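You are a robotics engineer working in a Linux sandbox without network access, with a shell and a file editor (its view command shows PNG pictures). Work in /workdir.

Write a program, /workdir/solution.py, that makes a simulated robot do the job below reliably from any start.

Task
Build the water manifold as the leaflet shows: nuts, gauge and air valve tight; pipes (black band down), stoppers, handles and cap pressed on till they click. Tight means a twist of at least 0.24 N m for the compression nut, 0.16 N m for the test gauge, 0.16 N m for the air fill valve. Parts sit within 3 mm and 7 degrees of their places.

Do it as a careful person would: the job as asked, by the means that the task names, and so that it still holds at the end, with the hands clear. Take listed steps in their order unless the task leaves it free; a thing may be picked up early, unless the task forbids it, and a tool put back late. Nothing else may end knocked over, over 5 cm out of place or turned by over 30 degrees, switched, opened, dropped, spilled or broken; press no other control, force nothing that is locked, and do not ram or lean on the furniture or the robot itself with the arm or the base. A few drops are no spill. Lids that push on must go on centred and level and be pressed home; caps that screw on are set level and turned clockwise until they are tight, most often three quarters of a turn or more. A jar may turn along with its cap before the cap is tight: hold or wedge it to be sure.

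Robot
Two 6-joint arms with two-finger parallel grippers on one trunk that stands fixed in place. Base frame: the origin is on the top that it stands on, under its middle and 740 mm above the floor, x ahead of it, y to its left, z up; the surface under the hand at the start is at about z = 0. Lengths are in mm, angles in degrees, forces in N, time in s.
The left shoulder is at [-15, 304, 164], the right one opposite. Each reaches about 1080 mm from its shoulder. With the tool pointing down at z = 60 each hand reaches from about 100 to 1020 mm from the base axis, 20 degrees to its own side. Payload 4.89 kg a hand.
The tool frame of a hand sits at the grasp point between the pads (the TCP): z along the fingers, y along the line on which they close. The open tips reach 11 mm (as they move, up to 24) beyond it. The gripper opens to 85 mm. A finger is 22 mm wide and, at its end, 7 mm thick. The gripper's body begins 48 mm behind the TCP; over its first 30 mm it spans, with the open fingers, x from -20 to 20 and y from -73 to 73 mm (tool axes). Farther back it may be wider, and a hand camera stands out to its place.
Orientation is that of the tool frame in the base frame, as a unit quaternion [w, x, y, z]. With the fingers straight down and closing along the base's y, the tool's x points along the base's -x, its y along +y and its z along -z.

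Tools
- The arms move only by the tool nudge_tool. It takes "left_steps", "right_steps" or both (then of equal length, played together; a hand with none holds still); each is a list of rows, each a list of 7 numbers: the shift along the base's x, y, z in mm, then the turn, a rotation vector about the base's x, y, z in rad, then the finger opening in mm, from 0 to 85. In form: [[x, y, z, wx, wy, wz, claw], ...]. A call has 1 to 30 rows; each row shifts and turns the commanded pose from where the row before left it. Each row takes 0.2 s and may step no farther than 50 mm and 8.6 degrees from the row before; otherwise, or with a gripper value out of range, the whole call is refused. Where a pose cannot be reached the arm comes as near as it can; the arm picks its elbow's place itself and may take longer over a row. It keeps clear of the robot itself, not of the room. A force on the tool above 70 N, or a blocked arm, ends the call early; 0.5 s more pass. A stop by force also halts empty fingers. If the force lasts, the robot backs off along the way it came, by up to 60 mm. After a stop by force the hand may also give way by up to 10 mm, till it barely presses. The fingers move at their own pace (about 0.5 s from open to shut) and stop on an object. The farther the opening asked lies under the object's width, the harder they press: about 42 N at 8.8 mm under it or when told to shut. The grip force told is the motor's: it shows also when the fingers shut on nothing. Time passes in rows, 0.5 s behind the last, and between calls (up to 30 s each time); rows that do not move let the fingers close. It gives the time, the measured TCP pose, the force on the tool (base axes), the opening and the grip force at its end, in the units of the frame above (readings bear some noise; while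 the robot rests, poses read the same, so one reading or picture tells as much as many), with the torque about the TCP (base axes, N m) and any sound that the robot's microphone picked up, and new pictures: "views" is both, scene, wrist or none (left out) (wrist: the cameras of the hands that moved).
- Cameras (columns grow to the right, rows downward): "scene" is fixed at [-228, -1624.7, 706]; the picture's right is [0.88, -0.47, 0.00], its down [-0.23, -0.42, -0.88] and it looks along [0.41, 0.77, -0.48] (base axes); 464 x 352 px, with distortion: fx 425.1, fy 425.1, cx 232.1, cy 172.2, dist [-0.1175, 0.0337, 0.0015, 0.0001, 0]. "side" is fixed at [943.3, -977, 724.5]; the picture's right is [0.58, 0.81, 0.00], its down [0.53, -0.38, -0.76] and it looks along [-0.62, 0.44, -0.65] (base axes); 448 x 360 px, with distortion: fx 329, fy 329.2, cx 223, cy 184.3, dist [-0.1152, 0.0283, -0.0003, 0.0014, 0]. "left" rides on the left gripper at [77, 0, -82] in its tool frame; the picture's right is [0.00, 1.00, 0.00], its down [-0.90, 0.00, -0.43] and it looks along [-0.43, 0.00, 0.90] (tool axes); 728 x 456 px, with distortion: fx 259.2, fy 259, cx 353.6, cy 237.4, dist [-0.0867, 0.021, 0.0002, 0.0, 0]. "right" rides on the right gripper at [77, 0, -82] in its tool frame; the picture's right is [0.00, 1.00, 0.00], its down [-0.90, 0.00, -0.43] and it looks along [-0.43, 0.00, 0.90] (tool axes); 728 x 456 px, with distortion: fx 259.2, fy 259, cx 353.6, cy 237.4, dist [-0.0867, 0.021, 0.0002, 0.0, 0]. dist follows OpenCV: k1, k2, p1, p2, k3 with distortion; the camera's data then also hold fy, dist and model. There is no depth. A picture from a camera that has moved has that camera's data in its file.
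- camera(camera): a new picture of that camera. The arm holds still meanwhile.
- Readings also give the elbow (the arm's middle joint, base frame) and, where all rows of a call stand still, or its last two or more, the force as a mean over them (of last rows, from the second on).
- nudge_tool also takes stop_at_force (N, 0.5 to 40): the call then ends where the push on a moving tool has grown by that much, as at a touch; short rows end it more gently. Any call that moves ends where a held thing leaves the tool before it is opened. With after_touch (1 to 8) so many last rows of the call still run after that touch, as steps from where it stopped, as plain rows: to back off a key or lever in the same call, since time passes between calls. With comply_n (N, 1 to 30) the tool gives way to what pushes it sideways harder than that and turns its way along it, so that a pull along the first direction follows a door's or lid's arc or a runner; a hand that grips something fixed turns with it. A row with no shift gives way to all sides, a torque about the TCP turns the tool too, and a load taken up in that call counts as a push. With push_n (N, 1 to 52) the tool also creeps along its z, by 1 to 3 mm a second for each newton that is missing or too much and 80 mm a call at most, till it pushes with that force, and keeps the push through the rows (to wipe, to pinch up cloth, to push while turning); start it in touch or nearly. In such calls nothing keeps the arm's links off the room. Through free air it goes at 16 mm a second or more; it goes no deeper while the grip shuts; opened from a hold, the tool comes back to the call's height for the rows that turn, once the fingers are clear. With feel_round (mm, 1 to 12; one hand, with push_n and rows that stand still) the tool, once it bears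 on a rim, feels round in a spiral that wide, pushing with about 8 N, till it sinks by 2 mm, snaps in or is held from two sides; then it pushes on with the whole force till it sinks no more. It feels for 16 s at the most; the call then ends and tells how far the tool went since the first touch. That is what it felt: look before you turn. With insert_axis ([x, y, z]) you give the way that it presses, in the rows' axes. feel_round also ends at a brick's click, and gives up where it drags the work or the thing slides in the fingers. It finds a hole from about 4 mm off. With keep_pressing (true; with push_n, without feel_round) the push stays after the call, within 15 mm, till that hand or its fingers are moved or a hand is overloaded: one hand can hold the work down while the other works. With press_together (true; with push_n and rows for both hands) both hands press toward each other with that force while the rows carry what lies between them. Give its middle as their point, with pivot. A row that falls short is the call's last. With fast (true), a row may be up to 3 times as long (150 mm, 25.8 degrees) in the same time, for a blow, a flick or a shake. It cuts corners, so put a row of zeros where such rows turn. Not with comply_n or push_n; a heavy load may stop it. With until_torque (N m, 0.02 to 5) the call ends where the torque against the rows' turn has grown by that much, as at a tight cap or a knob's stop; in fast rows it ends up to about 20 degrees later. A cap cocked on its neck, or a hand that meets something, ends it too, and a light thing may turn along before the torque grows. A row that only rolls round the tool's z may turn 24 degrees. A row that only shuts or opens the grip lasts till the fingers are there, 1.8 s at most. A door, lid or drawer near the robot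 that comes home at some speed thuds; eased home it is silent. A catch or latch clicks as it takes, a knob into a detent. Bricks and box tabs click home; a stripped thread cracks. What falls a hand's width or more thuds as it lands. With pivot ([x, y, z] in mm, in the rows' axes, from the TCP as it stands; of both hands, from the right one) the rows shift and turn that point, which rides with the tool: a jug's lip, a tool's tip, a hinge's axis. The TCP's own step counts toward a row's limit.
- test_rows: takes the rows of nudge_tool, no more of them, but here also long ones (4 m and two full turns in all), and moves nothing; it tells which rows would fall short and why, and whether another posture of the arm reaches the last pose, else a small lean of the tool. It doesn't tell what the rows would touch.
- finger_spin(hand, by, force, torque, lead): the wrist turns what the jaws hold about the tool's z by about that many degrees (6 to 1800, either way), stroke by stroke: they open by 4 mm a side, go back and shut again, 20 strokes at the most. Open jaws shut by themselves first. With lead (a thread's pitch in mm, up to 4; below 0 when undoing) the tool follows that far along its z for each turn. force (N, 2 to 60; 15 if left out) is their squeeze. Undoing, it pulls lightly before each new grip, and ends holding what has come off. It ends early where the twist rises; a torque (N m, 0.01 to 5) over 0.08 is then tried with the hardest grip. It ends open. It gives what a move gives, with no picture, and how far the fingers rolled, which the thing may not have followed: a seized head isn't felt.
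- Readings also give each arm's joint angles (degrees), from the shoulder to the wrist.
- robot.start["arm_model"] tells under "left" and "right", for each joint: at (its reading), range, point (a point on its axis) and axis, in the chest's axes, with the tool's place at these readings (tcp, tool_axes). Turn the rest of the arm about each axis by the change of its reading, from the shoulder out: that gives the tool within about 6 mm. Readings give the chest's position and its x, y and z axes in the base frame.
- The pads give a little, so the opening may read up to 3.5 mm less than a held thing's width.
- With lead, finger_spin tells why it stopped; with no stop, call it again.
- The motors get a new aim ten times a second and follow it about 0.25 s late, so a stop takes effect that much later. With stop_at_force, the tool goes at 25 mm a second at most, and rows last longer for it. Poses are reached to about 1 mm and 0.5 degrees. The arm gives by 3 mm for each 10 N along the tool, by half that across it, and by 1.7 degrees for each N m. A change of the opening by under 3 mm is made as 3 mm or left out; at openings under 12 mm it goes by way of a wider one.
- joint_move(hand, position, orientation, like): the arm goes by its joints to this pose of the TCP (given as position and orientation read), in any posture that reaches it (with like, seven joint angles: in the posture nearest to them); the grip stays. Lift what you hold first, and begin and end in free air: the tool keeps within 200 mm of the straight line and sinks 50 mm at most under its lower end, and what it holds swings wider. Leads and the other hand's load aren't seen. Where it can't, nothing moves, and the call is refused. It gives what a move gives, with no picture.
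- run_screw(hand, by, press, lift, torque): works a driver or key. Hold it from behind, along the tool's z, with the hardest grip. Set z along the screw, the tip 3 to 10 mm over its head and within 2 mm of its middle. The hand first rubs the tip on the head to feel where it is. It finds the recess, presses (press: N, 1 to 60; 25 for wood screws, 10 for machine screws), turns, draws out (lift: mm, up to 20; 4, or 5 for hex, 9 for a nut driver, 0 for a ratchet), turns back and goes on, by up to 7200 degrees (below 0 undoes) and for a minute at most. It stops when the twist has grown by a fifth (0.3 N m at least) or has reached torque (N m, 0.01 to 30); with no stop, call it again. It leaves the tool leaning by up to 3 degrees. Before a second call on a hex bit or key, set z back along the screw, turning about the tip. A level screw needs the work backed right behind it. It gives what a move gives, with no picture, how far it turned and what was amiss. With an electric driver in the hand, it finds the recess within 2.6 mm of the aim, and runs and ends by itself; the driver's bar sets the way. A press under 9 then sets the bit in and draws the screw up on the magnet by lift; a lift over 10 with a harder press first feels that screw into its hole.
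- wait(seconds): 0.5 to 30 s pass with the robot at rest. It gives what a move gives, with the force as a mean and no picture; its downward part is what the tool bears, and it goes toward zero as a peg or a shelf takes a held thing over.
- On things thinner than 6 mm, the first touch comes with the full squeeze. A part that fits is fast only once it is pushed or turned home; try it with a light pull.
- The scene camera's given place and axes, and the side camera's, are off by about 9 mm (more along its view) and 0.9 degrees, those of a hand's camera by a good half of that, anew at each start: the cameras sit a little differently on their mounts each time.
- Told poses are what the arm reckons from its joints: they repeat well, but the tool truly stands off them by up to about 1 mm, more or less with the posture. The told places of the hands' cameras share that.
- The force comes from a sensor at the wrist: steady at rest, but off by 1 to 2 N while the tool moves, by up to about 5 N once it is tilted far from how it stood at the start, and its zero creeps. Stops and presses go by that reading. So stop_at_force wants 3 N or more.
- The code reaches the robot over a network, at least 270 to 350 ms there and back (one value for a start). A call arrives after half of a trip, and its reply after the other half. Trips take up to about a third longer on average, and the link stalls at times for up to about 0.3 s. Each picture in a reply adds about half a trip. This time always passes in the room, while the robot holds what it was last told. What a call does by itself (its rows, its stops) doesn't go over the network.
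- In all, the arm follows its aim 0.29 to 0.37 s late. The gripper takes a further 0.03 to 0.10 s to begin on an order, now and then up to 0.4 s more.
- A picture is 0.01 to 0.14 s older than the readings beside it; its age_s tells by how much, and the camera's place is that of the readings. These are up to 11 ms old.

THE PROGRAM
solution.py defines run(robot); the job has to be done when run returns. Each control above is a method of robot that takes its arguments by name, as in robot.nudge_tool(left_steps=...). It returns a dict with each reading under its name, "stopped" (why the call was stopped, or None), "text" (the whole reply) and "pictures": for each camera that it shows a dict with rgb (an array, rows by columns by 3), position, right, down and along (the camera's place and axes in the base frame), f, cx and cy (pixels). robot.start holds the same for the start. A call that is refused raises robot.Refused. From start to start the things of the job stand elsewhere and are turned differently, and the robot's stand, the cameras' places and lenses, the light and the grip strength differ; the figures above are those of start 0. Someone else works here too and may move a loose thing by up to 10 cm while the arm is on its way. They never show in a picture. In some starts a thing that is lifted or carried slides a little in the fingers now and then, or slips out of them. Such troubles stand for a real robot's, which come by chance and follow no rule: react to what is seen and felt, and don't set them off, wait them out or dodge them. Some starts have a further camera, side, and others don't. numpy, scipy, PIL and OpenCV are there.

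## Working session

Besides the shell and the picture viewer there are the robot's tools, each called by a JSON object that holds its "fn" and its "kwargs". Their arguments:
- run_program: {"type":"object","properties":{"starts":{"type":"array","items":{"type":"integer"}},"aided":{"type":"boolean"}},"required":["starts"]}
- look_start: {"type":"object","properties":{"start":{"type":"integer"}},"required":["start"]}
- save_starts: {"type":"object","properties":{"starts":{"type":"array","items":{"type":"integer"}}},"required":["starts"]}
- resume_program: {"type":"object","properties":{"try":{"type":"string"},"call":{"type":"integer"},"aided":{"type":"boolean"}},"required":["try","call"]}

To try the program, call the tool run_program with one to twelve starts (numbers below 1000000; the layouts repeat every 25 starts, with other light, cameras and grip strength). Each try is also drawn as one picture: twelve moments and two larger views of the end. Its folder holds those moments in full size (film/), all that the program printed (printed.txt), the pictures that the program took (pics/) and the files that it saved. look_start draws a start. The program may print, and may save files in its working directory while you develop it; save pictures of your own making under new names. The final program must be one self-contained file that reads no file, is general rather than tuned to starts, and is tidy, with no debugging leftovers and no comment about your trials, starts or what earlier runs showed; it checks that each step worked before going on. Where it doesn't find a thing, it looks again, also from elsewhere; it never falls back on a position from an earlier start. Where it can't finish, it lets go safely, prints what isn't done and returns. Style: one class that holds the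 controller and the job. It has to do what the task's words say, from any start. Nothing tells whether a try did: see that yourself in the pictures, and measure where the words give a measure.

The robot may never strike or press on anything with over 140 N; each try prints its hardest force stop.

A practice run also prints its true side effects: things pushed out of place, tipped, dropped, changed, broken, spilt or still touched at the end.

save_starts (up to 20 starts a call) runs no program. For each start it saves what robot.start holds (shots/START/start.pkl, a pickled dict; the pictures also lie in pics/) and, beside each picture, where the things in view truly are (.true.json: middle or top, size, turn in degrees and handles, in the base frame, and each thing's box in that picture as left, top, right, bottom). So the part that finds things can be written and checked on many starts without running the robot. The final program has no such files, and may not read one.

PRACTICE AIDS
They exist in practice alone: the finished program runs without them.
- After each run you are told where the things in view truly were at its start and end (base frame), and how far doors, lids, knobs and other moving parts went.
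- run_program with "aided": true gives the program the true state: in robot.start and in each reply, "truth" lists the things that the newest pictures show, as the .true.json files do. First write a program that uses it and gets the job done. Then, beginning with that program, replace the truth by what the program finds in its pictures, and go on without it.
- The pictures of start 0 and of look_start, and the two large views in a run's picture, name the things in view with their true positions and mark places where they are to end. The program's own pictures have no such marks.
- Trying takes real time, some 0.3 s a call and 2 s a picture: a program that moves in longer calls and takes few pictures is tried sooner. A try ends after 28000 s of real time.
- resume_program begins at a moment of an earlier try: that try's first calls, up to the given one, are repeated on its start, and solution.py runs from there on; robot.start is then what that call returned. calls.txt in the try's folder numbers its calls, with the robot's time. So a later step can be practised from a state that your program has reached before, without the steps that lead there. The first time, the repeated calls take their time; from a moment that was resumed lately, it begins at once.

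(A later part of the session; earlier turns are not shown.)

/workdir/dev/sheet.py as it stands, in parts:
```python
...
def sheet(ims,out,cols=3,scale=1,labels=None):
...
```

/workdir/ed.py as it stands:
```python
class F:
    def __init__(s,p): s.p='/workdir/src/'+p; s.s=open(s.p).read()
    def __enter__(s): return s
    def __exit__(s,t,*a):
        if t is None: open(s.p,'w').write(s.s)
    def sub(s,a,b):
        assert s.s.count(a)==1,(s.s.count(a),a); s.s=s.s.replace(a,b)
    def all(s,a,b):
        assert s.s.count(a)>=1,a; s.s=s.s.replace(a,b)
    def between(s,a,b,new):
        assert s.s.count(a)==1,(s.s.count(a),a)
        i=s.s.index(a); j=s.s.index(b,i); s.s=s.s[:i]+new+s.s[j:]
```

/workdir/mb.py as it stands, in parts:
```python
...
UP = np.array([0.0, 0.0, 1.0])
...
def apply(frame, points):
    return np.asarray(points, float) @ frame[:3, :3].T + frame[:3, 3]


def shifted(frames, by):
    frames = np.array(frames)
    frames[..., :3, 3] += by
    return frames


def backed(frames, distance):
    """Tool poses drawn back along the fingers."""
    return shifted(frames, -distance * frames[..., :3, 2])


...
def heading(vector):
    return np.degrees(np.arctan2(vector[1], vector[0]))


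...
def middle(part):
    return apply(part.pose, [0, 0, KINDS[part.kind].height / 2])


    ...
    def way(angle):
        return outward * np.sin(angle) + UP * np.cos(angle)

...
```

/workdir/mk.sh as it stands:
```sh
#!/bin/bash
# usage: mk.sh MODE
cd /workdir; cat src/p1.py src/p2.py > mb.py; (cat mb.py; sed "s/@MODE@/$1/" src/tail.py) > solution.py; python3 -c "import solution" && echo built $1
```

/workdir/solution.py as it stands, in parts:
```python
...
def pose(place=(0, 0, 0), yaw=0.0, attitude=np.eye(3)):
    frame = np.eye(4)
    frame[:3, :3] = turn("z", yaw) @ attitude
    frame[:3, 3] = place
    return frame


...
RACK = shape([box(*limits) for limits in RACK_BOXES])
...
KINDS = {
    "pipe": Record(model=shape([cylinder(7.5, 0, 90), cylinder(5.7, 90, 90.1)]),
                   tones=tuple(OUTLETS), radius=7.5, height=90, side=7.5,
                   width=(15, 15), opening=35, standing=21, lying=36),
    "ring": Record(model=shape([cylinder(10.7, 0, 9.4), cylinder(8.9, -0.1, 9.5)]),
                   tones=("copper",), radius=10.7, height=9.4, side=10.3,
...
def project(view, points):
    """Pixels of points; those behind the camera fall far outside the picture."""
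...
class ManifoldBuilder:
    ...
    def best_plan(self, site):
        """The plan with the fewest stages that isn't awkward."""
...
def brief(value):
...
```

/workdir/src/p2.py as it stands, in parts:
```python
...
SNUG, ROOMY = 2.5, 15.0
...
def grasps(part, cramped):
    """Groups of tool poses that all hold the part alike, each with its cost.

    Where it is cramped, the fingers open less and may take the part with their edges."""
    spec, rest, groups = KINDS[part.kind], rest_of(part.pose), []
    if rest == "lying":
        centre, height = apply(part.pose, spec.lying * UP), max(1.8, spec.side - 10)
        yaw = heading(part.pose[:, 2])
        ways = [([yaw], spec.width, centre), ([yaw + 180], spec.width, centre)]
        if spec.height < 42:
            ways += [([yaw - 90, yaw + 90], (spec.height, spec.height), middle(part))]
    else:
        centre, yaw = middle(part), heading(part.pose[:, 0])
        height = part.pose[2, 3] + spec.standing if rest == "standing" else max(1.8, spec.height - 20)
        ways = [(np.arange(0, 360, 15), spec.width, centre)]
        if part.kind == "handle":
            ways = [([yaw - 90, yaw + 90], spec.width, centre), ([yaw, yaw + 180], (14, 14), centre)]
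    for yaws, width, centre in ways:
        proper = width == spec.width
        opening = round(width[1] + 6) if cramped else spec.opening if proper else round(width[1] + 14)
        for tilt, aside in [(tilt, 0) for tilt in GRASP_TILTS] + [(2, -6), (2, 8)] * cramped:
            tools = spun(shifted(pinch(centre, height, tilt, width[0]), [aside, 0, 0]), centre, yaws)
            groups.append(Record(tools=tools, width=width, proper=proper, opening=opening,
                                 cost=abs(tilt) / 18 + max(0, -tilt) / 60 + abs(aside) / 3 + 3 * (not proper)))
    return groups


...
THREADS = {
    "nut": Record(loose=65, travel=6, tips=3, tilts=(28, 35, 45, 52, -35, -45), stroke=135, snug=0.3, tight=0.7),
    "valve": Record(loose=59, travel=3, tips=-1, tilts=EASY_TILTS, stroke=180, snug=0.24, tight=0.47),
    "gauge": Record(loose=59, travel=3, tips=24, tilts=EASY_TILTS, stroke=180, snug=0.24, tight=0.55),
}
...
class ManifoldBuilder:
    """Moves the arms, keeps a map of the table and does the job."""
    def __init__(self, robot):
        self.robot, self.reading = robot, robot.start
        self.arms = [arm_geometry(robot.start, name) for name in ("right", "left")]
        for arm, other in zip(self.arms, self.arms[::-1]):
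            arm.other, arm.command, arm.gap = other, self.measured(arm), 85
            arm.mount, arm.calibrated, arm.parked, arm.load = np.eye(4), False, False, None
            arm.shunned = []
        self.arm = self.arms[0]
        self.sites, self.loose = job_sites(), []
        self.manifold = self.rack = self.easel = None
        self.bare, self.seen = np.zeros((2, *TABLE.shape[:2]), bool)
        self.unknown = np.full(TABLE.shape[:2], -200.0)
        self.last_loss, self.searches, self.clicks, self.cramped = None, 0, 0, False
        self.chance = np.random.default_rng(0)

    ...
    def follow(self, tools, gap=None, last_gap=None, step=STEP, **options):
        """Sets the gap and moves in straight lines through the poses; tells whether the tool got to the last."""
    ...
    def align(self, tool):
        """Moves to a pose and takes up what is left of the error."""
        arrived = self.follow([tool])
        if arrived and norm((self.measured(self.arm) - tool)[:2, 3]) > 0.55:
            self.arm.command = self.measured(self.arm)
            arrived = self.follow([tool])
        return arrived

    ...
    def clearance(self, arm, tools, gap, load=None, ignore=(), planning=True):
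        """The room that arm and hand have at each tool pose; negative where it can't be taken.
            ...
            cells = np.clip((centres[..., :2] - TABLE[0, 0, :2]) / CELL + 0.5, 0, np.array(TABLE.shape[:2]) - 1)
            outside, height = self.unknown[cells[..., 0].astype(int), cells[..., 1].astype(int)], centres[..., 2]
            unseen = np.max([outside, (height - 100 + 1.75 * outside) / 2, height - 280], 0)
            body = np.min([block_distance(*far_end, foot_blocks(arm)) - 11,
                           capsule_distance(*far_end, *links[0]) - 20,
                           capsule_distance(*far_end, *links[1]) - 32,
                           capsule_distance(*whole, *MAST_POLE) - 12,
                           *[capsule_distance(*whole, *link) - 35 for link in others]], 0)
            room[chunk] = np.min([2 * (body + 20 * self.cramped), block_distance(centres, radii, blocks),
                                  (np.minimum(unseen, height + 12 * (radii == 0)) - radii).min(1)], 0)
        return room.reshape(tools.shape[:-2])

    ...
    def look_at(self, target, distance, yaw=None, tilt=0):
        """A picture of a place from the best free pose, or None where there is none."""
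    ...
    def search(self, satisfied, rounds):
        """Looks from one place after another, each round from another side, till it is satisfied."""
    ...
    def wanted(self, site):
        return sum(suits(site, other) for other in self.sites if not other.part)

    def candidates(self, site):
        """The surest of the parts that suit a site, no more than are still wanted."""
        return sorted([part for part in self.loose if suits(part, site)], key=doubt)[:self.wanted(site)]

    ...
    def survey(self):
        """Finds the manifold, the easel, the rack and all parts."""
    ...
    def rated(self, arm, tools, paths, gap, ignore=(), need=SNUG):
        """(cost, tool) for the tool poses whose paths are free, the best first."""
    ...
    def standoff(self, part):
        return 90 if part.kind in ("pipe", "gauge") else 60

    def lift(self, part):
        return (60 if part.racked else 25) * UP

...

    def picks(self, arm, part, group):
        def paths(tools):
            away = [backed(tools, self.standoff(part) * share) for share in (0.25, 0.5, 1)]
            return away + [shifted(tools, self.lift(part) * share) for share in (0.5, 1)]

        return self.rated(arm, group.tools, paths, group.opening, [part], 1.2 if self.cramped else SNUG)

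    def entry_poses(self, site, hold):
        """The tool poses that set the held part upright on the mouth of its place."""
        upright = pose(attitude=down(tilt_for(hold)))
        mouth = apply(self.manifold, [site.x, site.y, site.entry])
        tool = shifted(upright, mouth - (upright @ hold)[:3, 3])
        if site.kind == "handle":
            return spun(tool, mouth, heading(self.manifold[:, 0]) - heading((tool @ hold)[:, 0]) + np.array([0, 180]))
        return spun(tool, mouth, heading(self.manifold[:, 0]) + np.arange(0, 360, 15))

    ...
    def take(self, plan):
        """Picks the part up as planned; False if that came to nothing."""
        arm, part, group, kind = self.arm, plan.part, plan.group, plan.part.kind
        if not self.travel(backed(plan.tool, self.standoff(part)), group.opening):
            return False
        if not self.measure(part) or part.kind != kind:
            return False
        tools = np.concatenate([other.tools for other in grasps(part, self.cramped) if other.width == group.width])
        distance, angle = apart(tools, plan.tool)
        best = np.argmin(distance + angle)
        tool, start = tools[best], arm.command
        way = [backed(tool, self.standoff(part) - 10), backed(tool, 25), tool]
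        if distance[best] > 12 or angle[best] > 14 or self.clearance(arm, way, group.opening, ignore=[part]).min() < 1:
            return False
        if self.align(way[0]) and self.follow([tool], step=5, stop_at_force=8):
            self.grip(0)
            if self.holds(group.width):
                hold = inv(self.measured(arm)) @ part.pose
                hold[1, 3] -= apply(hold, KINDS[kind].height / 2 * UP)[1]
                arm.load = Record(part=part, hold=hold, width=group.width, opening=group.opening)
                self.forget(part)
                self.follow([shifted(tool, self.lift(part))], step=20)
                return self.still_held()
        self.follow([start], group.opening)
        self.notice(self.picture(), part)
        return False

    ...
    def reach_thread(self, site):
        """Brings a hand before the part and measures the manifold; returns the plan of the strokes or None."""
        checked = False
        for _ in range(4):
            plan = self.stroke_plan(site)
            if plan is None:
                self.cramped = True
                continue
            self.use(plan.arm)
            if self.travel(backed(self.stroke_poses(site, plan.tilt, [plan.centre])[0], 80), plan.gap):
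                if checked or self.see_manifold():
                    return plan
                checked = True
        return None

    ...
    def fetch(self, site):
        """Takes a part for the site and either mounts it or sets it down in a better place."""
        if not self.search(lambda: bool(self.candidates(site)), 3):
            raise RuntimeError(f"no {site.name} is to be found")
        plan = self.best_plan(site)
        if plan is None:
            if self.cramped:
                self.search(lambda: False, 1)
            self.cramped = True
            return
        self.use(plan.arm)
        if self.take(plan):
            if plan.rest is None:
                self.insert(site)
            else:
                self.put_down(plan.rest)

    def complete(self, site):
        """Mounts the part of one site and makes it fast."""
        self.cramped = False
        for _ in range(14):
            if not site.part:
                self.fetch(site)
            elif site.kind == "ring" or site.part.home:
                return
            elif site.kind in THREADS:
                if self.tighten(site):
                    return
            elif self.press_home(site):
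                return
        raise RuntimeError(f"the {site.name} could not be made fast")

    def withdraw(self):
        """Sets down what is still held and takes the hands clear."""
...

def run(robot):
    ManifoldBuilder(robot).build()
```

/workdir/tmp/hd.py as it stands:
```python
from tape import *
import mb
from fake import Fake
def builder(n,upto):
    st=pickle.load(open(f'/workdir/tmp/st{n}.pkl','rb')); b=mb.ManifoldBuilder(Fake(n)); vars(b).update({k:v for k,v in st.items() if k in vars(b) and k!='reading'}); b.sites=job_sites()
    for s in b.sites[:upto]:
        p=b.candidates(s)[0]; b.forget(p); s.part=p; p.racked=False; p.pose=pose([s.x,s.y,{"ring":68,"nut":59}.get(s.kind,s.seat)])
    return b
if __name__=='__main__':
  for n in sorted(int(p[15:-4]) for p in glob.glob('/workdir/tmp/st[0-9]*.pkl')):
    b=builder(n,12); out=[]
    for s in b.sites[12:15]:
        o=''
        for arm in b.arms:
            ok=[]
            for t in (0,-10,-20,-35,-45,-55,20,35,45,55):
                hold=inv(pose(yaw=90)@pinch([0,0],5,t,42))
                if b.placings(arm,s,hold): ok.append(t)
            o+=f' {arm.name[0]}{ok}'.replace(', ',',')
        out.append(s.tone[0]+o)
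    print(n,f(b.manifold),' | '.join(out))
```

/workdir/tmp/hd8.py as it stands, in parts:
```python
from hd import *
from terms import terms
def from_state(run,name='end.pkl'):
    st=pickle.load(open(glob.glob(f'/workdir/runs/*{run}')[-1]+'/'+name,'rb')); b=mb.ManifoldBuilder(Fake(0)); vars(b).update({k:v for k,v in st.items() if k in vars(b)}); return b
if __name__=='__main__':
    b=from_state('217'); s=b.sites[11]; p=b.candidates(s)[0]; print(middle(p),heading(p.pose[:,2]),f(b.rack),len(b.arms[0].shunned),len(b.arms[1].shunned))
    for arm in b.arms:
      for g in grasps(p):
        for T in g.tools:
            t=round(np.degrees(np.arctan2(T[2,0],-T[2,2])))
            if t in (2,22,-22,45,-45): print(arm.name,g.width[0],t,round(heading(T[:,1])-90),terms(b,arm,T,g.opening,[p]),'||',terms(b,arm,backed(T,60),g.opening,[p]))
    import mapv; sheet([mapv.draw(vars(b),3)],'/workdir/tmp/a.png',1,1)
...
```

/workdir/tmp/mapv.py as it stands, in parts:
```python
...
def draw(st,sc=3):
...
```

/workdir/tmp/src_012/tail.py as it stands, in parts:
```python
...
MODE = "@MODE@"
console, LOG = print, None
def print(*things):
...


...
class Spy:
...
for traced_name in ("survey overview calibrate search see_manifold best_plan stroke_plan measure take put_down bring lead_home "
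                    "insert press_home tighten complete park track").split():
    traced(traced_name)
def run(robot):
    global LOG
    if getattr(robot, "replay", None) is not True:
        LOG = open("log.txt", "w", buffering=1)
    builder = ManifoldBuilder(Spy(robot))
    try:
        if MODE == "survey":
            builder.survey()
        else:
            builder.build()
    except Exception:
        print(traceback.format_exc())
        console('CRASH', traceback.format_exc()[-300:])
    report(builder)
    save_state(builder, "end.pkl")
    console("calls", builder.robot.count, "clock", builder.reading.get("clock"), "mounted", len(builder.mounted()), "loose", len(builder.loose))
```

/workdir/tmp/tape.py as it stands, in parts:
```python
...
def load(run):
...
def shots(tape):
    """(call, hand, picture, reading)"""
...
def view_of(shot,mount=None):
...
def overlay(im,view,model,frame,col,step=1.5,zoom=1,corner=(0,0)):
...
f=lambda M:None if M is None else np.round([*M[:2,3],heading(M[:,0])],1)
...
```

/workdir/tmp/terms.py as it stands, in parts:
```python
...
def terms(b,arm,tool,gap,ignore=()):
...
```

```bash
cd /workdir/tmp; export OMP_NUM_THREADS=1; (timeout 550 python3 dry.py 18 19 20 21 22 23 24 > dryC.txt 2>&1 &); grep -n "complete\|best_plan =\|take =\|put_down(\|SEARCH" dry17.txt | tail -n 28 | cut -c1-230; python3 - <<'E'
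from hd import *
b=builder(17,0)
import mapv; sheet([mapv.draw(vars(b),3)],'/workdir/tmp/a.png',1,1)
E
```

```text
366:< complete = None cpu 1.1
367:> complete(blue stopper)
368:SEARCH
369:> complete(white handle)
371:< best_plan = plan right direct=True cost=6.7 w=(42, 42) white handle lying [ 423.  -480.4] dir 63 r387 s1.17 tool [427.0 -472.4 26.8] yaw 63 tilt 35 cpu 0.1
378:< take = True cpu 0.0
387:< complete = None cpu 0.4
388:> complete(red handle)
390:< best_plan = plan right direct=False cost=8.9 w=(42, 42) red handle lying [ 115.4 -272.8] dir -122 r414 s1.13 tool [115.6 -272.6 26.8] yaw 58 tilt 35 rest [418.3 -54.5 7.0 yaw 170.0] lying cpu 0.9
397:< take = True cpu 0.2
398:> put_down([418.3 -54.5 7.0 yaw 170.0])
406:< best_plan = plan right direct=True cost=9.5 w=(42, 42) red handle lying [420. -45.] dir 80 r414 s1.13 tool [422.8 -29.1 23.9] yaw 80 tilt 55 cpu 0.2
414:< take = True cpu 0.3
423:< complete = None cpu 3.6
424:> complete(blue handle)
426:< best_plan = None cpu 0.6
428:< best_plan = plan right direct=False cost=4.3 w=(19.3, 19.3) blue handle lying [ 223.7 -501.9] dir -109 r385 s1.13 tool [225.5 -502.6 28.7] yaw -19 tilt 22 rest [126.7 134.1 7.0 yaw 20.0] lying cpu 27.5
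431:< take = False cpu 0.3
433:< best_plan = plan right direct=False cost=4.2 w=(19.3, 19.3) blue handle lying [ 223.7 -501.9] dir -109 r385 s1.13 tool [225.5 -502.6 28.7] yaw -19 tilt 22 rest [126.7 134.1 7.0 yaw 20.0] lying cpu 43.2
436:< take = False cpu 0.0
438:< best_plan = plan right direct=False cost=4.2 w=(19.3, 19.3) blue handle lying [ 223.7 -501.9] dir -109 r385 s1.13 tool [225.5 -502.6 28.7] yaw -19 tilt 22 rest [126.7 134.1 7.0 yaw 20.0] lying cpu 41.9
441:< take = False cpu 0.0
443:< best_plan = plan right direct=False cost=4.2 w=(19.3, 19.3) blue handle lying [ 223.7 -501.9] dir -109 r385 s1.13 tool [225.5 -502.6 28.7] yaw -19 tilt 22 rest [126.7 134.1 7.0 yaw 20.0] lying cpu 40.8
446:< take = False cpu 0.0
448:< best_plan = plan right direct=False cost=4.2 w=(19.3, 19.3) blue handle lying [ 223.7 -501.9] dir -109 r385 s1.13 tool [225.5 -502.6 28.7] yaw -19 tilt 22 rest [126.7 134.1 7.0 yaw 20.0] lying cpu 41.0
451:< take = False cpu 0.0
453:< best_plan = plan right direct=False cost=4.2 w=(19.3, 19.3) blue handle lying [ 223.7 -501.9] dir -109 r385 s1.13 tool [225.5 -502.6 28.7] yaw -19 tilt 22 rest [126.7 134.1 7.0 yaw 20.0] lying cpu 41.3
456:< take = False cpu 0.0
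```

View /workdir/tmp/a.png

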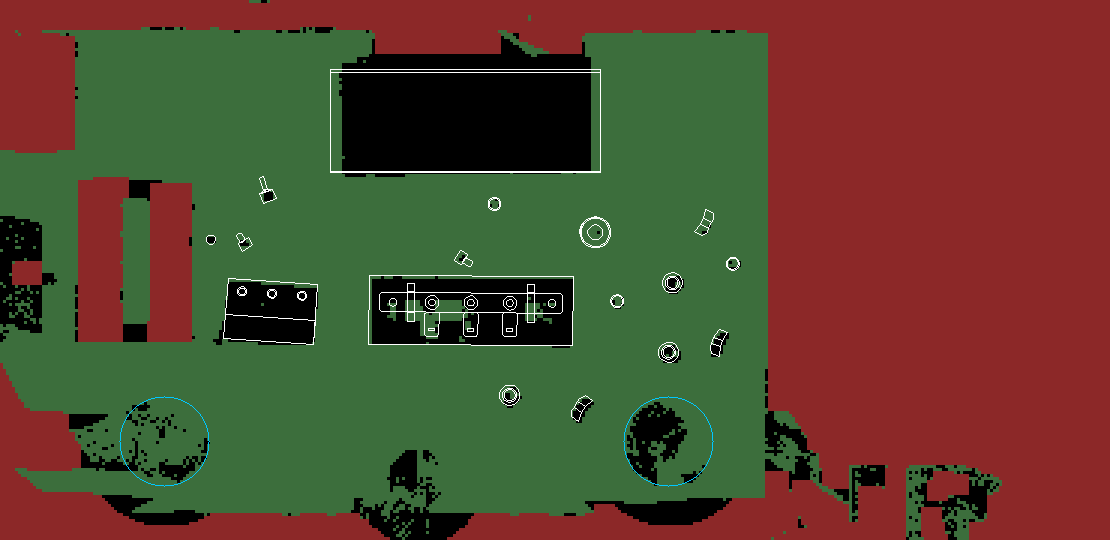

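```bash
cd /workdir/tmp; export OMP_NUM_THREADS=1; cat terms.py; python3 - <<'E'
from hd import *
from terms import terms
b=builder(17,11); s=b.sites[14]; p=b.candidates(s)[0]
for q in b.loose: print(q.kind,q.tone,middle(q).round(),round(q.score,2))
for cr in (False,True):
  b.cramped=cr
  for g in grasps(p,cr):
    for T in g.tools:
        t=round(np.degrees(np.arctan2(T[2,0],-T[2,2])))
        c=b.clearance(b.arms[0],[backed(T,d) for d in (0,15,25,30,50,60)]+[shifted(T,25*UP)],g.opening,ignore=[p])
        if c[0]>-5: print(cr,g.width[0],t,round(heading(T[:,1])-90),c.round(1),terms(b,b.arms[0],backed(T,60),g.opening,[p]))
E
```

```text
from hd import *
def terms(b,arm,tool,gap,ignore=()):
    flat=tool[None]; j=joints_for(arm,flat)
    if np.isnan(j).any(): return 'no IK'
    links=posture(arm,j)[1]; sp=hand_spheres(gap); outline=np.vstack([hand_spheres(85)[:4], hand_spheres(85)[4::3]])
    wrist, limbs = beads(links[4:]), beads(links[1:4]); c,r=joined(carried(flat,sp),wrist,beads(links[3:4])); far=joined(carried(flat,outline),wrist); whole=joined(far,limbs)
    others=posture(arm.other,PARKED)[1]+[(arm.other.base*[1,1,0],arm.other.base,72)]
    cells = np.clip((c[..., :2] - TABLE[0, 0, :2]) / CELL + 0.5, 0, np.array(TABLE.shape[:2]) - 1)
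    outside, height = b.unknown[cells[..., 0].astype(int), cells[..., 1].astype(int)], c[..., 2]
    unseen = np.max([outside, (height - 100 + 1.75 * outside) / 2, height - 280], 0)
    d=dict(blocks=block_distance(c,r,b.obstacles(ignore)+MAST_FOOT),unseen=(unseen-r).min(1),foot=block_distance(*far,foot_blocks(arm))-11,sh=capsule_distance(*far,*links[0])-10,up=capsule_distance(*far,*links[1])-22,pole=capsule_distance(*whole,*MAST_POLE)-12,other=np.min([capsule_distance(*whole,*l)-35 for l in others],0))
    return f'{j[0].round(0)} '+' '.join(f'{k} {v[0]:.0f}' for k,v in d.items() if v[0]<15)
if __name__=='__main__':
  for n,k in ((0,12),(4,12),(4,14),(15,12),(15,13),(3,14)):
    b=builder(n,12); s=b.sites[k]
    for arm in b.arms[:1 if n in(0,4) else 2]:
      for t in (0,-12,-20,20,35):
        hold=inv(pose(yaw=90)@pinch([0,0],5,t,42))
        T=b.entry_poses(s,hold); T=T[np.argmax([(apply(inv(b.manifold),apply(x,[0,0,-100] if t else [-77,0,0]))[1])*(-1 if t else 1) for x in T])]
        print(n,s.tone,arm.name,t,terms(b,arm,shifted(T,-(s.entry-s.seat)*UP),49),'||',terms(b,arm,shifted(T,45*UP),49))
handle red [ 115. -273.    7.] 1.13
gauge white [ 408. -297.   22.] 1.14
valve brass [480. 252.  12.] 1.26
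handle blue [ 224. -502.    7.] 1.13
handle white [ 423. -480.    7.] 1.17
cap brass [396. 344.   7.] 1.29
False 19.3 22 -19 [ 4.  -3.2  1.5  3.8 13.1 12.7 10.5] [-51. -21. 145. 105. 101. -29.] unseen 13
False 19.3 -22 -199 [ 4.  -3.2  1.5  3.8 13.1 12.7 10.5] [-51. -21. 145. 105. 101. 151.] unseen 13
True 19.3 22 -19 [ 4.   4.3  0.2  2.5 11.8 16.5  9.4] [-51. -21. 145. 105. 101. -29.] 
True 19.3 -22 -199 [ 4.   4.3  0.2  2.5 11.8 16.5  9.4] [-51. -21. 145. 105. 101. 151.] 
```

```bash
cd /workdir/tmp; export OMP_NUM_THREADS=1; sed -i 's/links\[0\])-10/links[0])-20/; s/links\[1\])-22/links[1])-32/' terms.py; python3 - <<'E'
from hd import *
from terms import terms
b=builder(17,11); s=b.sites[14]; p=b.candidates(s)[0]
print([a.base for a in b.arms], len(b.arms[0].shunned))
for g in grasps(p,False)[:22:2]:
    for T in g.tools:
        t=round(np.degrees(np.arctan2(T[2,0],-T[2,2])))
        print(g.width[0],t,round(heading(T[:,1])-90),terms(b,b.arms[0],T,g.opening,[p]))
E
cat dryC.txt
```

```text
[array([  60. , -419.8,  164. ]), array([ 60. , 420.2, 164. ])] 0
42 2 -109 [-77. -51. 165. 113.  89.  32.] foot -13 sh -34 up -44
42 -13 -109 [-58. -45. 168. 132. 100.  51.] foot -35 sh -47 up -70
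42 -22 -109 [-44. -32. 170. 147. 110.  64.] foot -48 sh -60 up -80
42 -35 -109 [-25. -10. 169. 163. 125.  83.] foot -49 sh -60 up -75
42 -45 -109 [-14.   1. 166. 162. 135.  98.] foot -22 sh -44 up -58
42 -55 -109 [ -6.  10. 162. 153. 143. 113.] foot 7 sh -19 up -34
42 12 71 [ -59.  -46.  168.  130.   99. -131.] unseen 8 foot -33 sh -46 up -68
42 22 71 [ -44.  -32.  170.  147.  110. -116.] foot -48 sh -60 up -80
42 35 71 [-25. -10. 169. 163. 125. -97.] foot -49 sh -60 up -75
42 45 71 [-14.   1. 166. 162. 135. -82.] foot -22 sh -44 up -58
42 55 71 [ -6.  10. 162. 153. 143. -67.] foot 7 sh -19 up -34
18 clock 1149 cpu 34 staged 4 parks 0 pi24 pi23 pi24 ri24 ri26 ri24 nu196 nu130 nu177 st26 st27 st43 ha42 ha43 ha47 va126 ca22 ga127
```

```bash
cd /workdir/tmp; export OMP_NUM_THREADS=1; python3 - <<'E'
from hd import *
from terms import terms
import json
b=builder(17,11); s=b.sites[14]; p=b.candidates(s)[0]
for g in grasps(p,False):
    for T in g.tools:
        t=round(np.degrees(np.arctan2(T[2,0],-T[2,2])))
        x=terms(b,b.arms[1],T,g.opening,[p])
        if x!='no IK': print('L',g.width[0],t,round(heading(T[:,1])-90),x)
for g in grasps(p,False)[22:]:
    for T in g.tools:
        t=round(np.degrees(np.arctan2(T[2,0],-T[2,2])))
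        if t>0: print('R',g.width[0],t,round(heading(T[:,1])-90),terms(b,b.arms[0],T,g.opening,[p]))
for g in grasps(p,False)[:22]:
    for T in g.tools:
        t=round(np.degrees(np.arctan2(T[2,0],-T[2,2])))
        if t>0 and round(heading(T[:,1])-90)==-109: print('R',g.width[0],t,round(heading(T[:,1])-90),terms(b,b.arms[0],T,g.opening,[p]))
# how near do parts lie to an arm's foot in the layouts?
for n in range(25):
    st=pickle.load(open(f'st{n}.pkl','rb')); bases=[a.base for a in st['arms']]
    d=sorted((min(norm((middle(q)-x)[:2]) for x in bases),q.kind) for q in st['loose'])
    print(n,[(int(a),k) for a,k in d[:3]],end=' | ')
E
grep -l handle ../shots/17/*/*.true.json ../shots/17/*.true.json 2>/dev/null | head -1 | xargs python3 -c "
import json,sys
for t in (lambda d:d if isinstance(d,list) else d.get('things',d))(json.load(open(sys.argv[1]))):
    if 'handle' in str(t)[:60] or 'stopper' in str(t)[:60]: print(str(t)[:200])"
```

```text
L 42 -13 -109 [ 70.  70.  30. 110.  82. -39.] other -18
L 42 -22 -109 [ 68.  64.  44. 125.  76. -39.] other -5
L 42 -35 -109 [ 66.  61.  57. 145.  67. -38.] other -0
L 42 -45 -109 [ 64.  62.  63. 160.  60. -36.] blocks 3 other -0
L 42 -55 -109 [ 62.  64.  66. 175.  53. -32.] blocks -17 other 1
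L 42 12 71 [ 70.  70.  28. 108.  82. 141.] unseen 8 other -36
L 42 22 71 [ 68.  64.  44. 125.  76. 141.] other -31
L 42 35 71 [ 66.  61.  57. 145.  67. 142.] other -9
L 42 45 71 [ 64.  62.  63. 160.  60. 144.] blocks 3 other -1
L 42 55 71 [ 62.  64.  66. 175.  53. 148.] blocks -17 other -1
L 19.3 12 -199 [  74.   76.   17.   99.  100. -126.] pole -19 other -80
L 19.3 -13 -19 [ 74.  75.  18. 101. 101.  54.] pole -20 other -80
L 19.3 22 -199 [  76.   71.   30.  113.  108. -125.] pole -31 other -72
L 19.3 -22 -19 [ 76.  71.  30. 113. 108.  55.] pole -31 other -72
L 19.3 35 -199 [  79.   69.   39.  127.  120. -125.] pole -50 other -105
L 19.3 -35 -19 [ 79.  69.  39. 127. 120.  55.] pole -50 other -105
L 19.3 45 -199 [  82.   70.   43.  138.  129. -127.] pole -67 other -135
L 19.3 -45 -19 [ 82.  70.  43. 138. 129.  53.] pole -67 other -135
L 19.3 55 -199 [  83.   73.   43.  149.  137. -130.] unseen 9 pole -84 other -128
L 19.3 -55 -19 [ 83.  73.  43. 149. 137.  50.] unseen 9 pole -84 other -128
R 19.3 2 -199 [-77. -58. 166. 109.  88. 122.] unseen 14 foot -16 sh -25 up -48 pole -6
R 19.3 2 -19 [-71. -47. 165. 117.  92. -51.] unseen 9 foot -12 sh -20 up -42
R 19.3 12 -199 no IK
R 19.3 12 -19 [-60. -29. 160. 122.  98. -40.] unseen 9 foot 6 sh 4 up -10
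R 19.3 22 -199 no IK
R 19.3 22 -19 [-53. -17. 154. 118. 102. -32.] unseen 4
R 19.3 35 -199 no IK
R 19.3 35 -19 [-48.  -4. 146. 110. 106. -24.] unseen -6
R 19.3 45 -199 no IK
R 19.3 45 -19 [-45.   5. 140. 103. 108. -19.] unseen -11
R 19.3 55 -199 no IK
R 19.3 55 -19 [-43.  14. 134.  95. 109. -14.] unseen -27
R 42 2 -109 [-77. -51. 165. 113.  89.  32.] foot -13 sh -34 up -44
R 42 12 -109 [-85. -45. 163. 107.  85.  24.] unseen 4 foot -1 sh -44 up -37
R 42 22 -109 [-91. -35. 160. 104.  83.  17.] unseen -16 foot 7 sh -49 up -43
R 42 35 -109 [-95. -20. 156. 102.  82.  12.] unseen -42 sh -36 up -32
R 42 45 -109 [-97.  -8. 152. 100.  81.   9.] unseen -71 sh -16 up -14
R 42 55 -109 [-99.   3. 148.  97.  81.   6.] unseen -102 sh 7 up 8
0 [(154, 'cap'), (170, 'stopper'), (203, 'nut')] | 1 [(162, 'stopper'), (186, 'nut'), (230, 'cap')] | 2 [(149, 'nut'), (177, 'handle'), (180, 'ring')] | 3 [(183, 'ring'), (192, 'stopper'), (198, 'handle')] | 4 [(130, 'stopper'), (133, 'cap'), (137, 'nut')] | 5 [(116, 'handle'), (166, 'nut'), (188, 'cap')] | 6 [(144, 'ring'), (162, 'stopper'), (235, 'gauge')] | 7 [(133, 'ring'), (186, 'handle'), (200, 'ring')] | 8 [(128, 'nut'), (139, 'handle'), (170, 'handle')] | 9 [(165, 'handle'), (172, 'nut'), (189, 'stopper')] | 10 [(153, 'ring'), (161, 'gauge'), (205, 'nut')] | 11 [(179, 'nut'), (181, 'stopper'), (202, 'nut')] | 12 [(115, 'handle'), (139, 'nut'), (157, 'gauge')] | 13 [(106, 'ring'), (142, 'cap'), (164, 'nut')] | 14 [(150, 'ring'), (210, 'ring'), (220, 'nut')] | 15 [(155, 'handle'), (162, 'nut'), (201, 'handle')] | 16 [(159, 'nut'), (162, 'nut'), (187, 'valve')] | 17 [(147, 'nut'), (157, 'handle'), (183, 'handle')] | 18 [(141, 'nut'), (148, 'nut'), (246, 'ring')] | 19 [(161, 'nut'), (165, 'cap'), (223, 'handle')] | 20 [(163, 'ring'), (181, 'nut'),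 (182, 'ring')] | 21 [(152, 'nut'), (234, 'handle'), (238, 'stopper')] | 22 [(201, 'stopper'), (235, 'handle'), (244, 'nut')] | 23 [(135, 'handle'), (227, 'ring'), (266, 'nut')] | 24 [(120, 'nut'), (224, 'nut'), (254, 'pipe')] | {'name': 'pipe stopper', 'centre': [224.0, 338.0, 11.0], 'size': [21.0, 21.0, 27.0], 'yaw': 85.0, 'tilt': 90, 'foot_top_z': [0.0, 21.0]}
{'name': 'red valve handle', 'centre': [116.0, -275.0, 7.0], 'size': [42.0, 14.0, 19.0], 'yaw': -32.0, 'tilt': 90, 'foot_top_z': [0.0, 14.0]}
{'name': 'pipe stopper', 'centre': [362.0, -78.0, 11.0], 'size': [21.0, 21.0, 27.0], 'yaw': -123.0, 'tilt': 90, 'foot_top_z': [0.0, 21.0], 'box': [56, 26, 88, 52]}
{'name': 'white valve handle', 'centre': [423.0, -480.0, 7.0], 'size': [42.0, 14.0, 19.0], 'yaw': 151.0, 'tilt': 90, 'foot_top_z': [0.0, 14.0]}
{'name': 'pipe stopper', 'centre': [393.0, 290.0, 11.0], 'size': [21.0, 21.0, 27.0], 'yaw': 33.0, 'tilt': 90, 'foot_top_z': [0.0, 21.0], 'box': [322, 44, 342, 68]}
{'name': 'blue valve handle', 'centre': [223.0, -503.0, 7.0], 'size': [42.0, 14.0, 19.0], 'yaw': -20.0, 'tilt': 90, 'foot_top_z': [0.0, 14.0]}
```

```bash
cd /workdir; python3 - <<'E'
from ed import F
with F('p2.py') as f:
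    f.sub("self.clicks, self.cramped = None, 0, 0, False","self.clicks, self.cramped = None, 0, 0, 0")
    f.sub("        self.cramped = False\n","        self.cramped = 0\n")
    f.sub('''            if plan is None:
                self.cramped = True
                continue''','''            if plan is None:
                self.cramped = min(self.cramped + 1, 2)
                continue''')
    f.sub('''            if self.cramped:
                self.search(lambda: False, 1)
            self.cramped = True
            return
''','''            if self.cramped == 2:
                self.search(lambda: False, 1)
            self.cramped = min(self.cramped + 1, 2)
            return
''')
    f.sub("2 * (body + 20 * self.cramped)","2 * (body + 12 * self.cramped)")
    f.sub("unseen = np.max([outside, (height - 100 + 1.75 * outside) / 2, height - 280], 0)",
          "unseen = np.max([outside, (height - 100 + 1.75 * outside) / 2, height - 280], 0) + 6 * self.cramped")
    f.sub("[(2, -6), (2, 8)] * cramped:","[(2, -6), (2, 8)] * bool(cramped):")
    f.between("    def picks(self","    def entry_poses",'''    def ways_off(self, part, tools):
        """Poses on the way to each grasp and on the way up from it."""
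        away = [backed(tools, self.standoff(part) * share) for share in (0.2, 0.4, 0.7, 1)]
        return away + [shifted(tools, self.lift(part) * share) for share in (0.5, 1)]

    def picks(self, arm, part, group):
        return self.rated(arm, group.tools, lambda tools: self.ways_off(part, tools), group.opening, [part],
                          1.2 if self.cramped else SNUG)

''')
    f.sub('''        way = [backed(tool, self.standoff(part) - 10), backed(tool, 25), tool]
        if distance[best] > 12 or angle[best] > 14 or self.clearance(arm, way, group.opening, ignore=[part]).min() < 1:
            return False
        if self.align(way[0]) and self.follow([tool], step=5, stop_at_force=8):''','''        room = self.clearance(arm, [tool, *self.ways_off(part, tool)], group.opening, ignore=[part]).min()
        if distance[best] > 12 or angle[best] > 14 or room < 1:
            return False
        if self.align(backed(tool, self.standoff(part) - 10)) and self.follow([tool], step=5, stop_at_force=8):''')
E
./mk.sh full; cd tmp; cat dryC.txt; python3 - <<'E'
from hd import *
b=builder(17,0)
for q in b.loose:
    if q.kind=='stopper': print(middle(q).round(),q.score)
E
grep -n "stopper" ../runs/012_start217/log.txt | head -12 | cut -c1-200
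```

```text
built full
18 clock 1149 cpu 34 staged 4 parks 0 pi24 pi23 pi24 ri24 ri26 ri24 nu196 nu130 nu177 st26 st27 st43 ha42 ha43 ha47 va126 ca22 ga127
19 clock 1144 cpu 27 staged 6 parks 0 pi24 pi23 pi23 ri23 ri24 ri23 nu193 nu129 nu132 st25 st42 st44 ha47 ha43 ha47 va154 ca21 ga125
[362. -79.  10.] 1.1256957114412542
[393. 290.  10.] 1.1812091677949048
69:     black stopper lying [361.8 -79.1] dir 56 r301 s1.13
70:     black stopper lying [393.3 290. ] dir -147 r331 s1.18
942:> complete(white stopper)
945:> best_plan(white stopper)
946:< best_plan = plan right direct=True cost=9.5 w=(20, 21.5) black stopper lying [362.7 -77.4] dir 56 r182 s1.10 tool [374.1 -60.6 24.9] yaw 56 tilt 55 cpu 0.9
947:> take(plan right direct=True cost=9.5 w=(20, 21.5) black stopper lying [362.7 -77.4] dir 56 r182 s1.10 tool [374.1 -60.6 24.9] yaw 56 tilt 55)
949:> measure(black stopper lying [362.7 -77.4] dir 56 r182 s1.10)
952:  measured black stopper lying [361.8 -78.6] dir 57 r190 s1.13
958:> insert(white stopper)
959:> bring(white stopper)
970:> lead_home(white stopper, [289.0 -103.5 192.6 yaw -89.6], 3)
977:Done: white stopper.
```

```bash
cd /workdir/tmp; export OMP_NUM_THREADS=1; python3 - <<'E'
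from hd8 import *
import solution as S
b=from_state('217'); s=b.sites[11]; p=b.candidates(s)[0]; print(middle(p),heading(p.pose[:,2]),p.score,f(b.rack))
for a in b.arms: a.shunned=[]
for cr in (0,1,2):
    b.cramped=cr; t=time.time(); pl=b.best_plan(s); print(cr,S.brief(pl),round(time.time()-t))
    if pl: break
T=shots(load('012_start217')); best=[]
for sh in T:
    v=view_of(sh,b.arms[sh[1]=='left'].mount); u=project(v,middle(p)); d=norm(middle(p)-v.eye[:3,3])
    if 40<u[0]<690 and 40<u[1]<420 and sh[0]>600: best.append((d,sh[0],v,u))
best.sort(key=lambda x:x[0]); ims=[]
for d,k,v,u in best[:6]:
    c=np.clip(u.astype(int)-60,0,[608,336]); im=cv2.resize(v.bgr[c[1]:c[1]+120,c[0]:c[0]+120],(420,420),interpolation=cv2.INTER_CUBIC)
    overlay(im,v,KINDS['stopper'].model,p.pose,(0,255,0),1,3.5,c); overlay(im,v,RACK,b.rack,(0,0,255),2,3.5,c); ims.append(im)
sheet(ims,'a.png',3,1)
E
```

```text
[224.38865571 336.70914397  10.1       ] -94.67349993695986 1.1514120282809859 [302.9 242.4  85.7]
0 None 1
1 plan right direct=False cost=10.4 w=(20, 21.5) black stopper lying [224.4 336.7] dir -95 r354 s1.15 tool [224.5 337.6 26.7] yaw 85 tilt 2 rest [136.8 118.3 10.1 yaw -150.0] lying 1
```

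View /workdir/tmp/a.png

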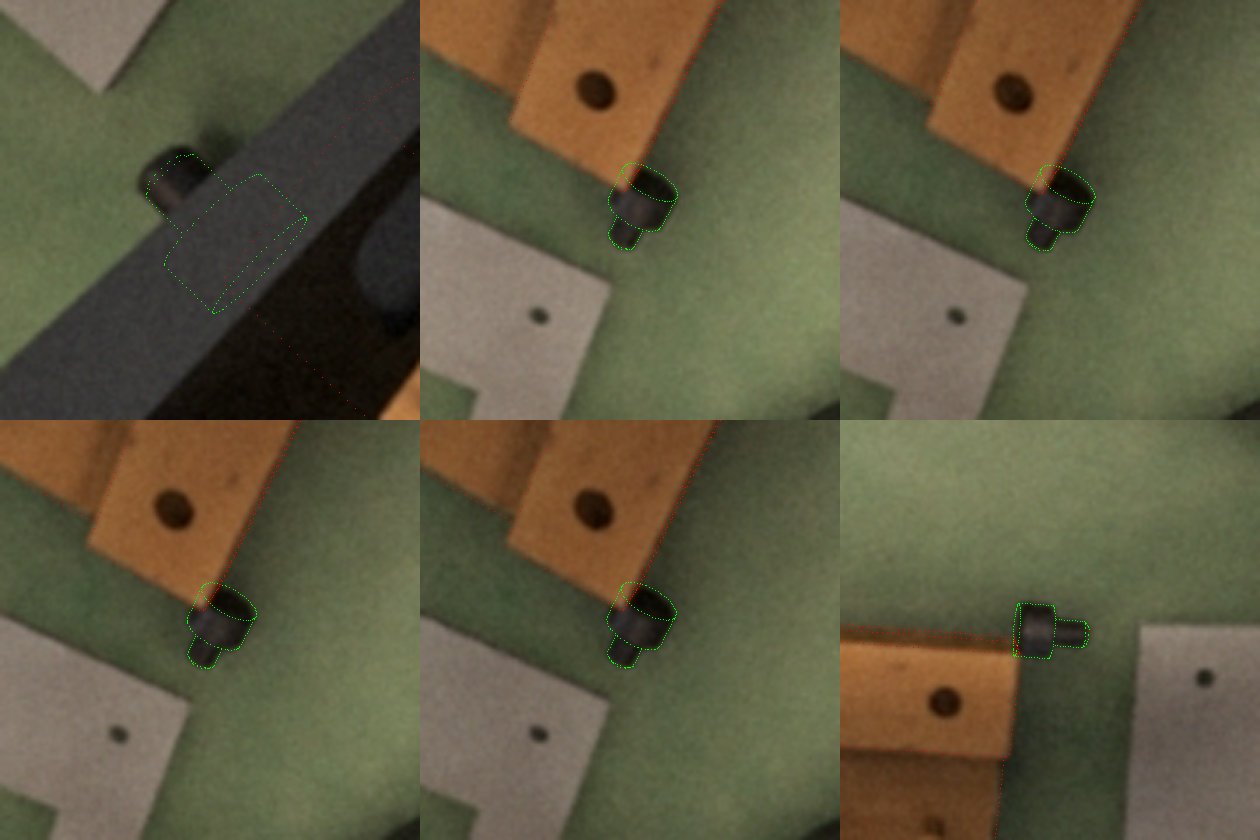

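```bash
cd /workdir; python3 - <<'E'
from ed import F
with F('p2.py') as f:
    f.sub("self.last_loss, self.searches, self.clicks, self.cramped = None, 0, 0, 0","self.last_loss, self.sought = None, None\n        self.searches, self.clicks, self.cramped = 0, 0, 0")
    f.sub('''        if not self.search(lambda: bool(self.candidates(site)), 3):
''','''        if self.last_loss is not self.sought:
            self.search(lambda: len(self.candidates(site)) == self.wanted(site), 1)
            self.sought = self.last_loss
        if not self.search(lambda: bool(self.candidates(site)), 3):
''')
with F('tail.py') as f:
    f.sub('''def run(robot):
    global LOG''','''class Dropper(ManifoldBuilder):
    """Fault injection: lets go of parts in mid-carry; tightens one thread only."""
    drop = False

    def play(self, rows, **options):
        if self.drop and self.arm.load and len(rows) > 4 and not options:
            self.drop = False
            k = self.dice.integers(0, len(rows))
            print(f"DROP {self.arm.load.part.tone} {self.arm.load.part.kind} in row {k} of {len(rows)}")
            rows = [list(row) for row in rows[:k + 2]]
            for row in rows[k:]:
                row[6] = min(85, self.arm.load.width[1] + 12)
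            super().play(rows)
            super().play([[0] * 6 + [0]])
            self.reading["stopped"] = "injected"
            return "injected"
        return super().play(rows, **options)

    def tighten(self, site):
        return super().tighten(site) if site is self.chosen else True

    def search(self, satisfied, rounds):
        return super().search(satisfied, 1 if rounds == 1 else 0)

    def build(self):
        self.dice = np.random.default_rng(int(abs(self.robot.start["pictures"]["scene"]["position"][0]) * 10))
        self.chosen = [site for site in self.sites if site.kind in THREADS][self.dice.choice([0, 1, 2, 3, 3, 3, 4])]
        self.survey()
        for site in list(self.sites):
            if not any(site is other for other in self.sites):
                continue
            self.drop = self.dice.random() < (0.3 if site.kind in ("pipe", "valve") else 0.45) and site is not self.chosen
            try:
                self.complete(site)
            except RuntimeError as trouble:
                print("SKIP", site.name, trouble)
                if self.arm.load:
                    break
                for x, yaw in ((-80, 0), (80, 0), (-80, 180), (80, 180)):
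                    self.look_at(apply(self.manifold, [x, 0, 20]), 290, yaw)
                self.sites = [other for other in self.sites if other is not site and not (
                    site.kind in ("pipe", "valve") and (other.x, other.y) == (site.x, site.y))]
        self.withdraw()


def run(robot):
    global LOG''')
    f.sub("builder = ManifoldBuilder(Spy(robot))","builder = (Dropper if MODE == \"drop\" else ManifoldBuilder)(Spy(robot))")
    f.sub('"insert press_home tighten complete park track"','"insert press_home tighten strain complete park track"')
E
./mk.sh drop; cat tmp/dryC.txt; cd tmp; export OMP_NUM_THREADS=1; pkill -f dry.py; timeout 500 python3 dry.py 17 20 > dryD.txt 2>&1 & timeout 500 python3 dry.py 21 22 23 24 > dryE.txt 2>&1; wait; cat dryD.txt dryE.txt
```

```text
built drop
18 clock 1149 cpu 34 staged 4 parks 0 pi24 pi23 pi24 ri24 ri26 ri24 nu196 nu130 nu177 st26 st27 st43 ha42 ha43 ha47 va126 ca22 ga127
19 clock 1144 cpu 27 staged 6 parks 0 pi24 pi23 pi23 ri23 ri24 ri23 nu193 nu129 nu132 st25 st42 st44 ha47 ha43 ha47 va154 ca21 ga125
20 clock 1197 cpu 46 staged 6 parks 1 pi24 pi23 pi24 ri23 ri24 ri25 nu193 nu131 nu135 st25 st46 st42 ha45 ha45 haL107 vaL132 caL22 gaL129
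17 clock 1085 cpu 51 staged 4 parks 0 pi26 pi23 pi24 ri23 ri24 ri26 nu193 nu131 nu132 st24 st25 st0 FAIL(no blue stopper is to be found) ha24 ha54 ha63! va147 ca21 ga125
20 clock 1197 cpu 49 staged 6 parks 1 pi24 pi23 pi24 ri23 ri24 ri25 nu193 nu131 nu135 st25 st46 st42 ha45 ha45 haL107 vaL132 caL22 gaL129
21 clock 1240 cpu 125 staged 5 parks 1 pi24 pi22 pi23 ri23 ri24 ri27 nu195 nu133 nu128 st23 st44 st50 ha49! ha43 ha26 vaL252 caL25 gaL127
22 clock 1138 cpu 22 staged 3 parks 1 pi23 pi22 pi22 ri24 ri24 ri25 nu193 nu134 nu129 st23 st42 st45 haL67 haL46 haL24 vaL139 caL28 gaL129
23 clock 1086 cpu 25 staged 3 parks 0 pi24 pi23 pi23 ri24 ri25 ri25 nu192 nu128 nu134 st23 st24 st41 ha26 ha52! ha43 va131 ca20 ga126
24 clock 1165 cpu 32 staged 7 parks 0 pi24 pi23 pi24 ri23 ri23 ri24 nu194 nu130 nu130 st50 st43 st47 ha44 ha42 ha44 va151 ca23 ga126
```

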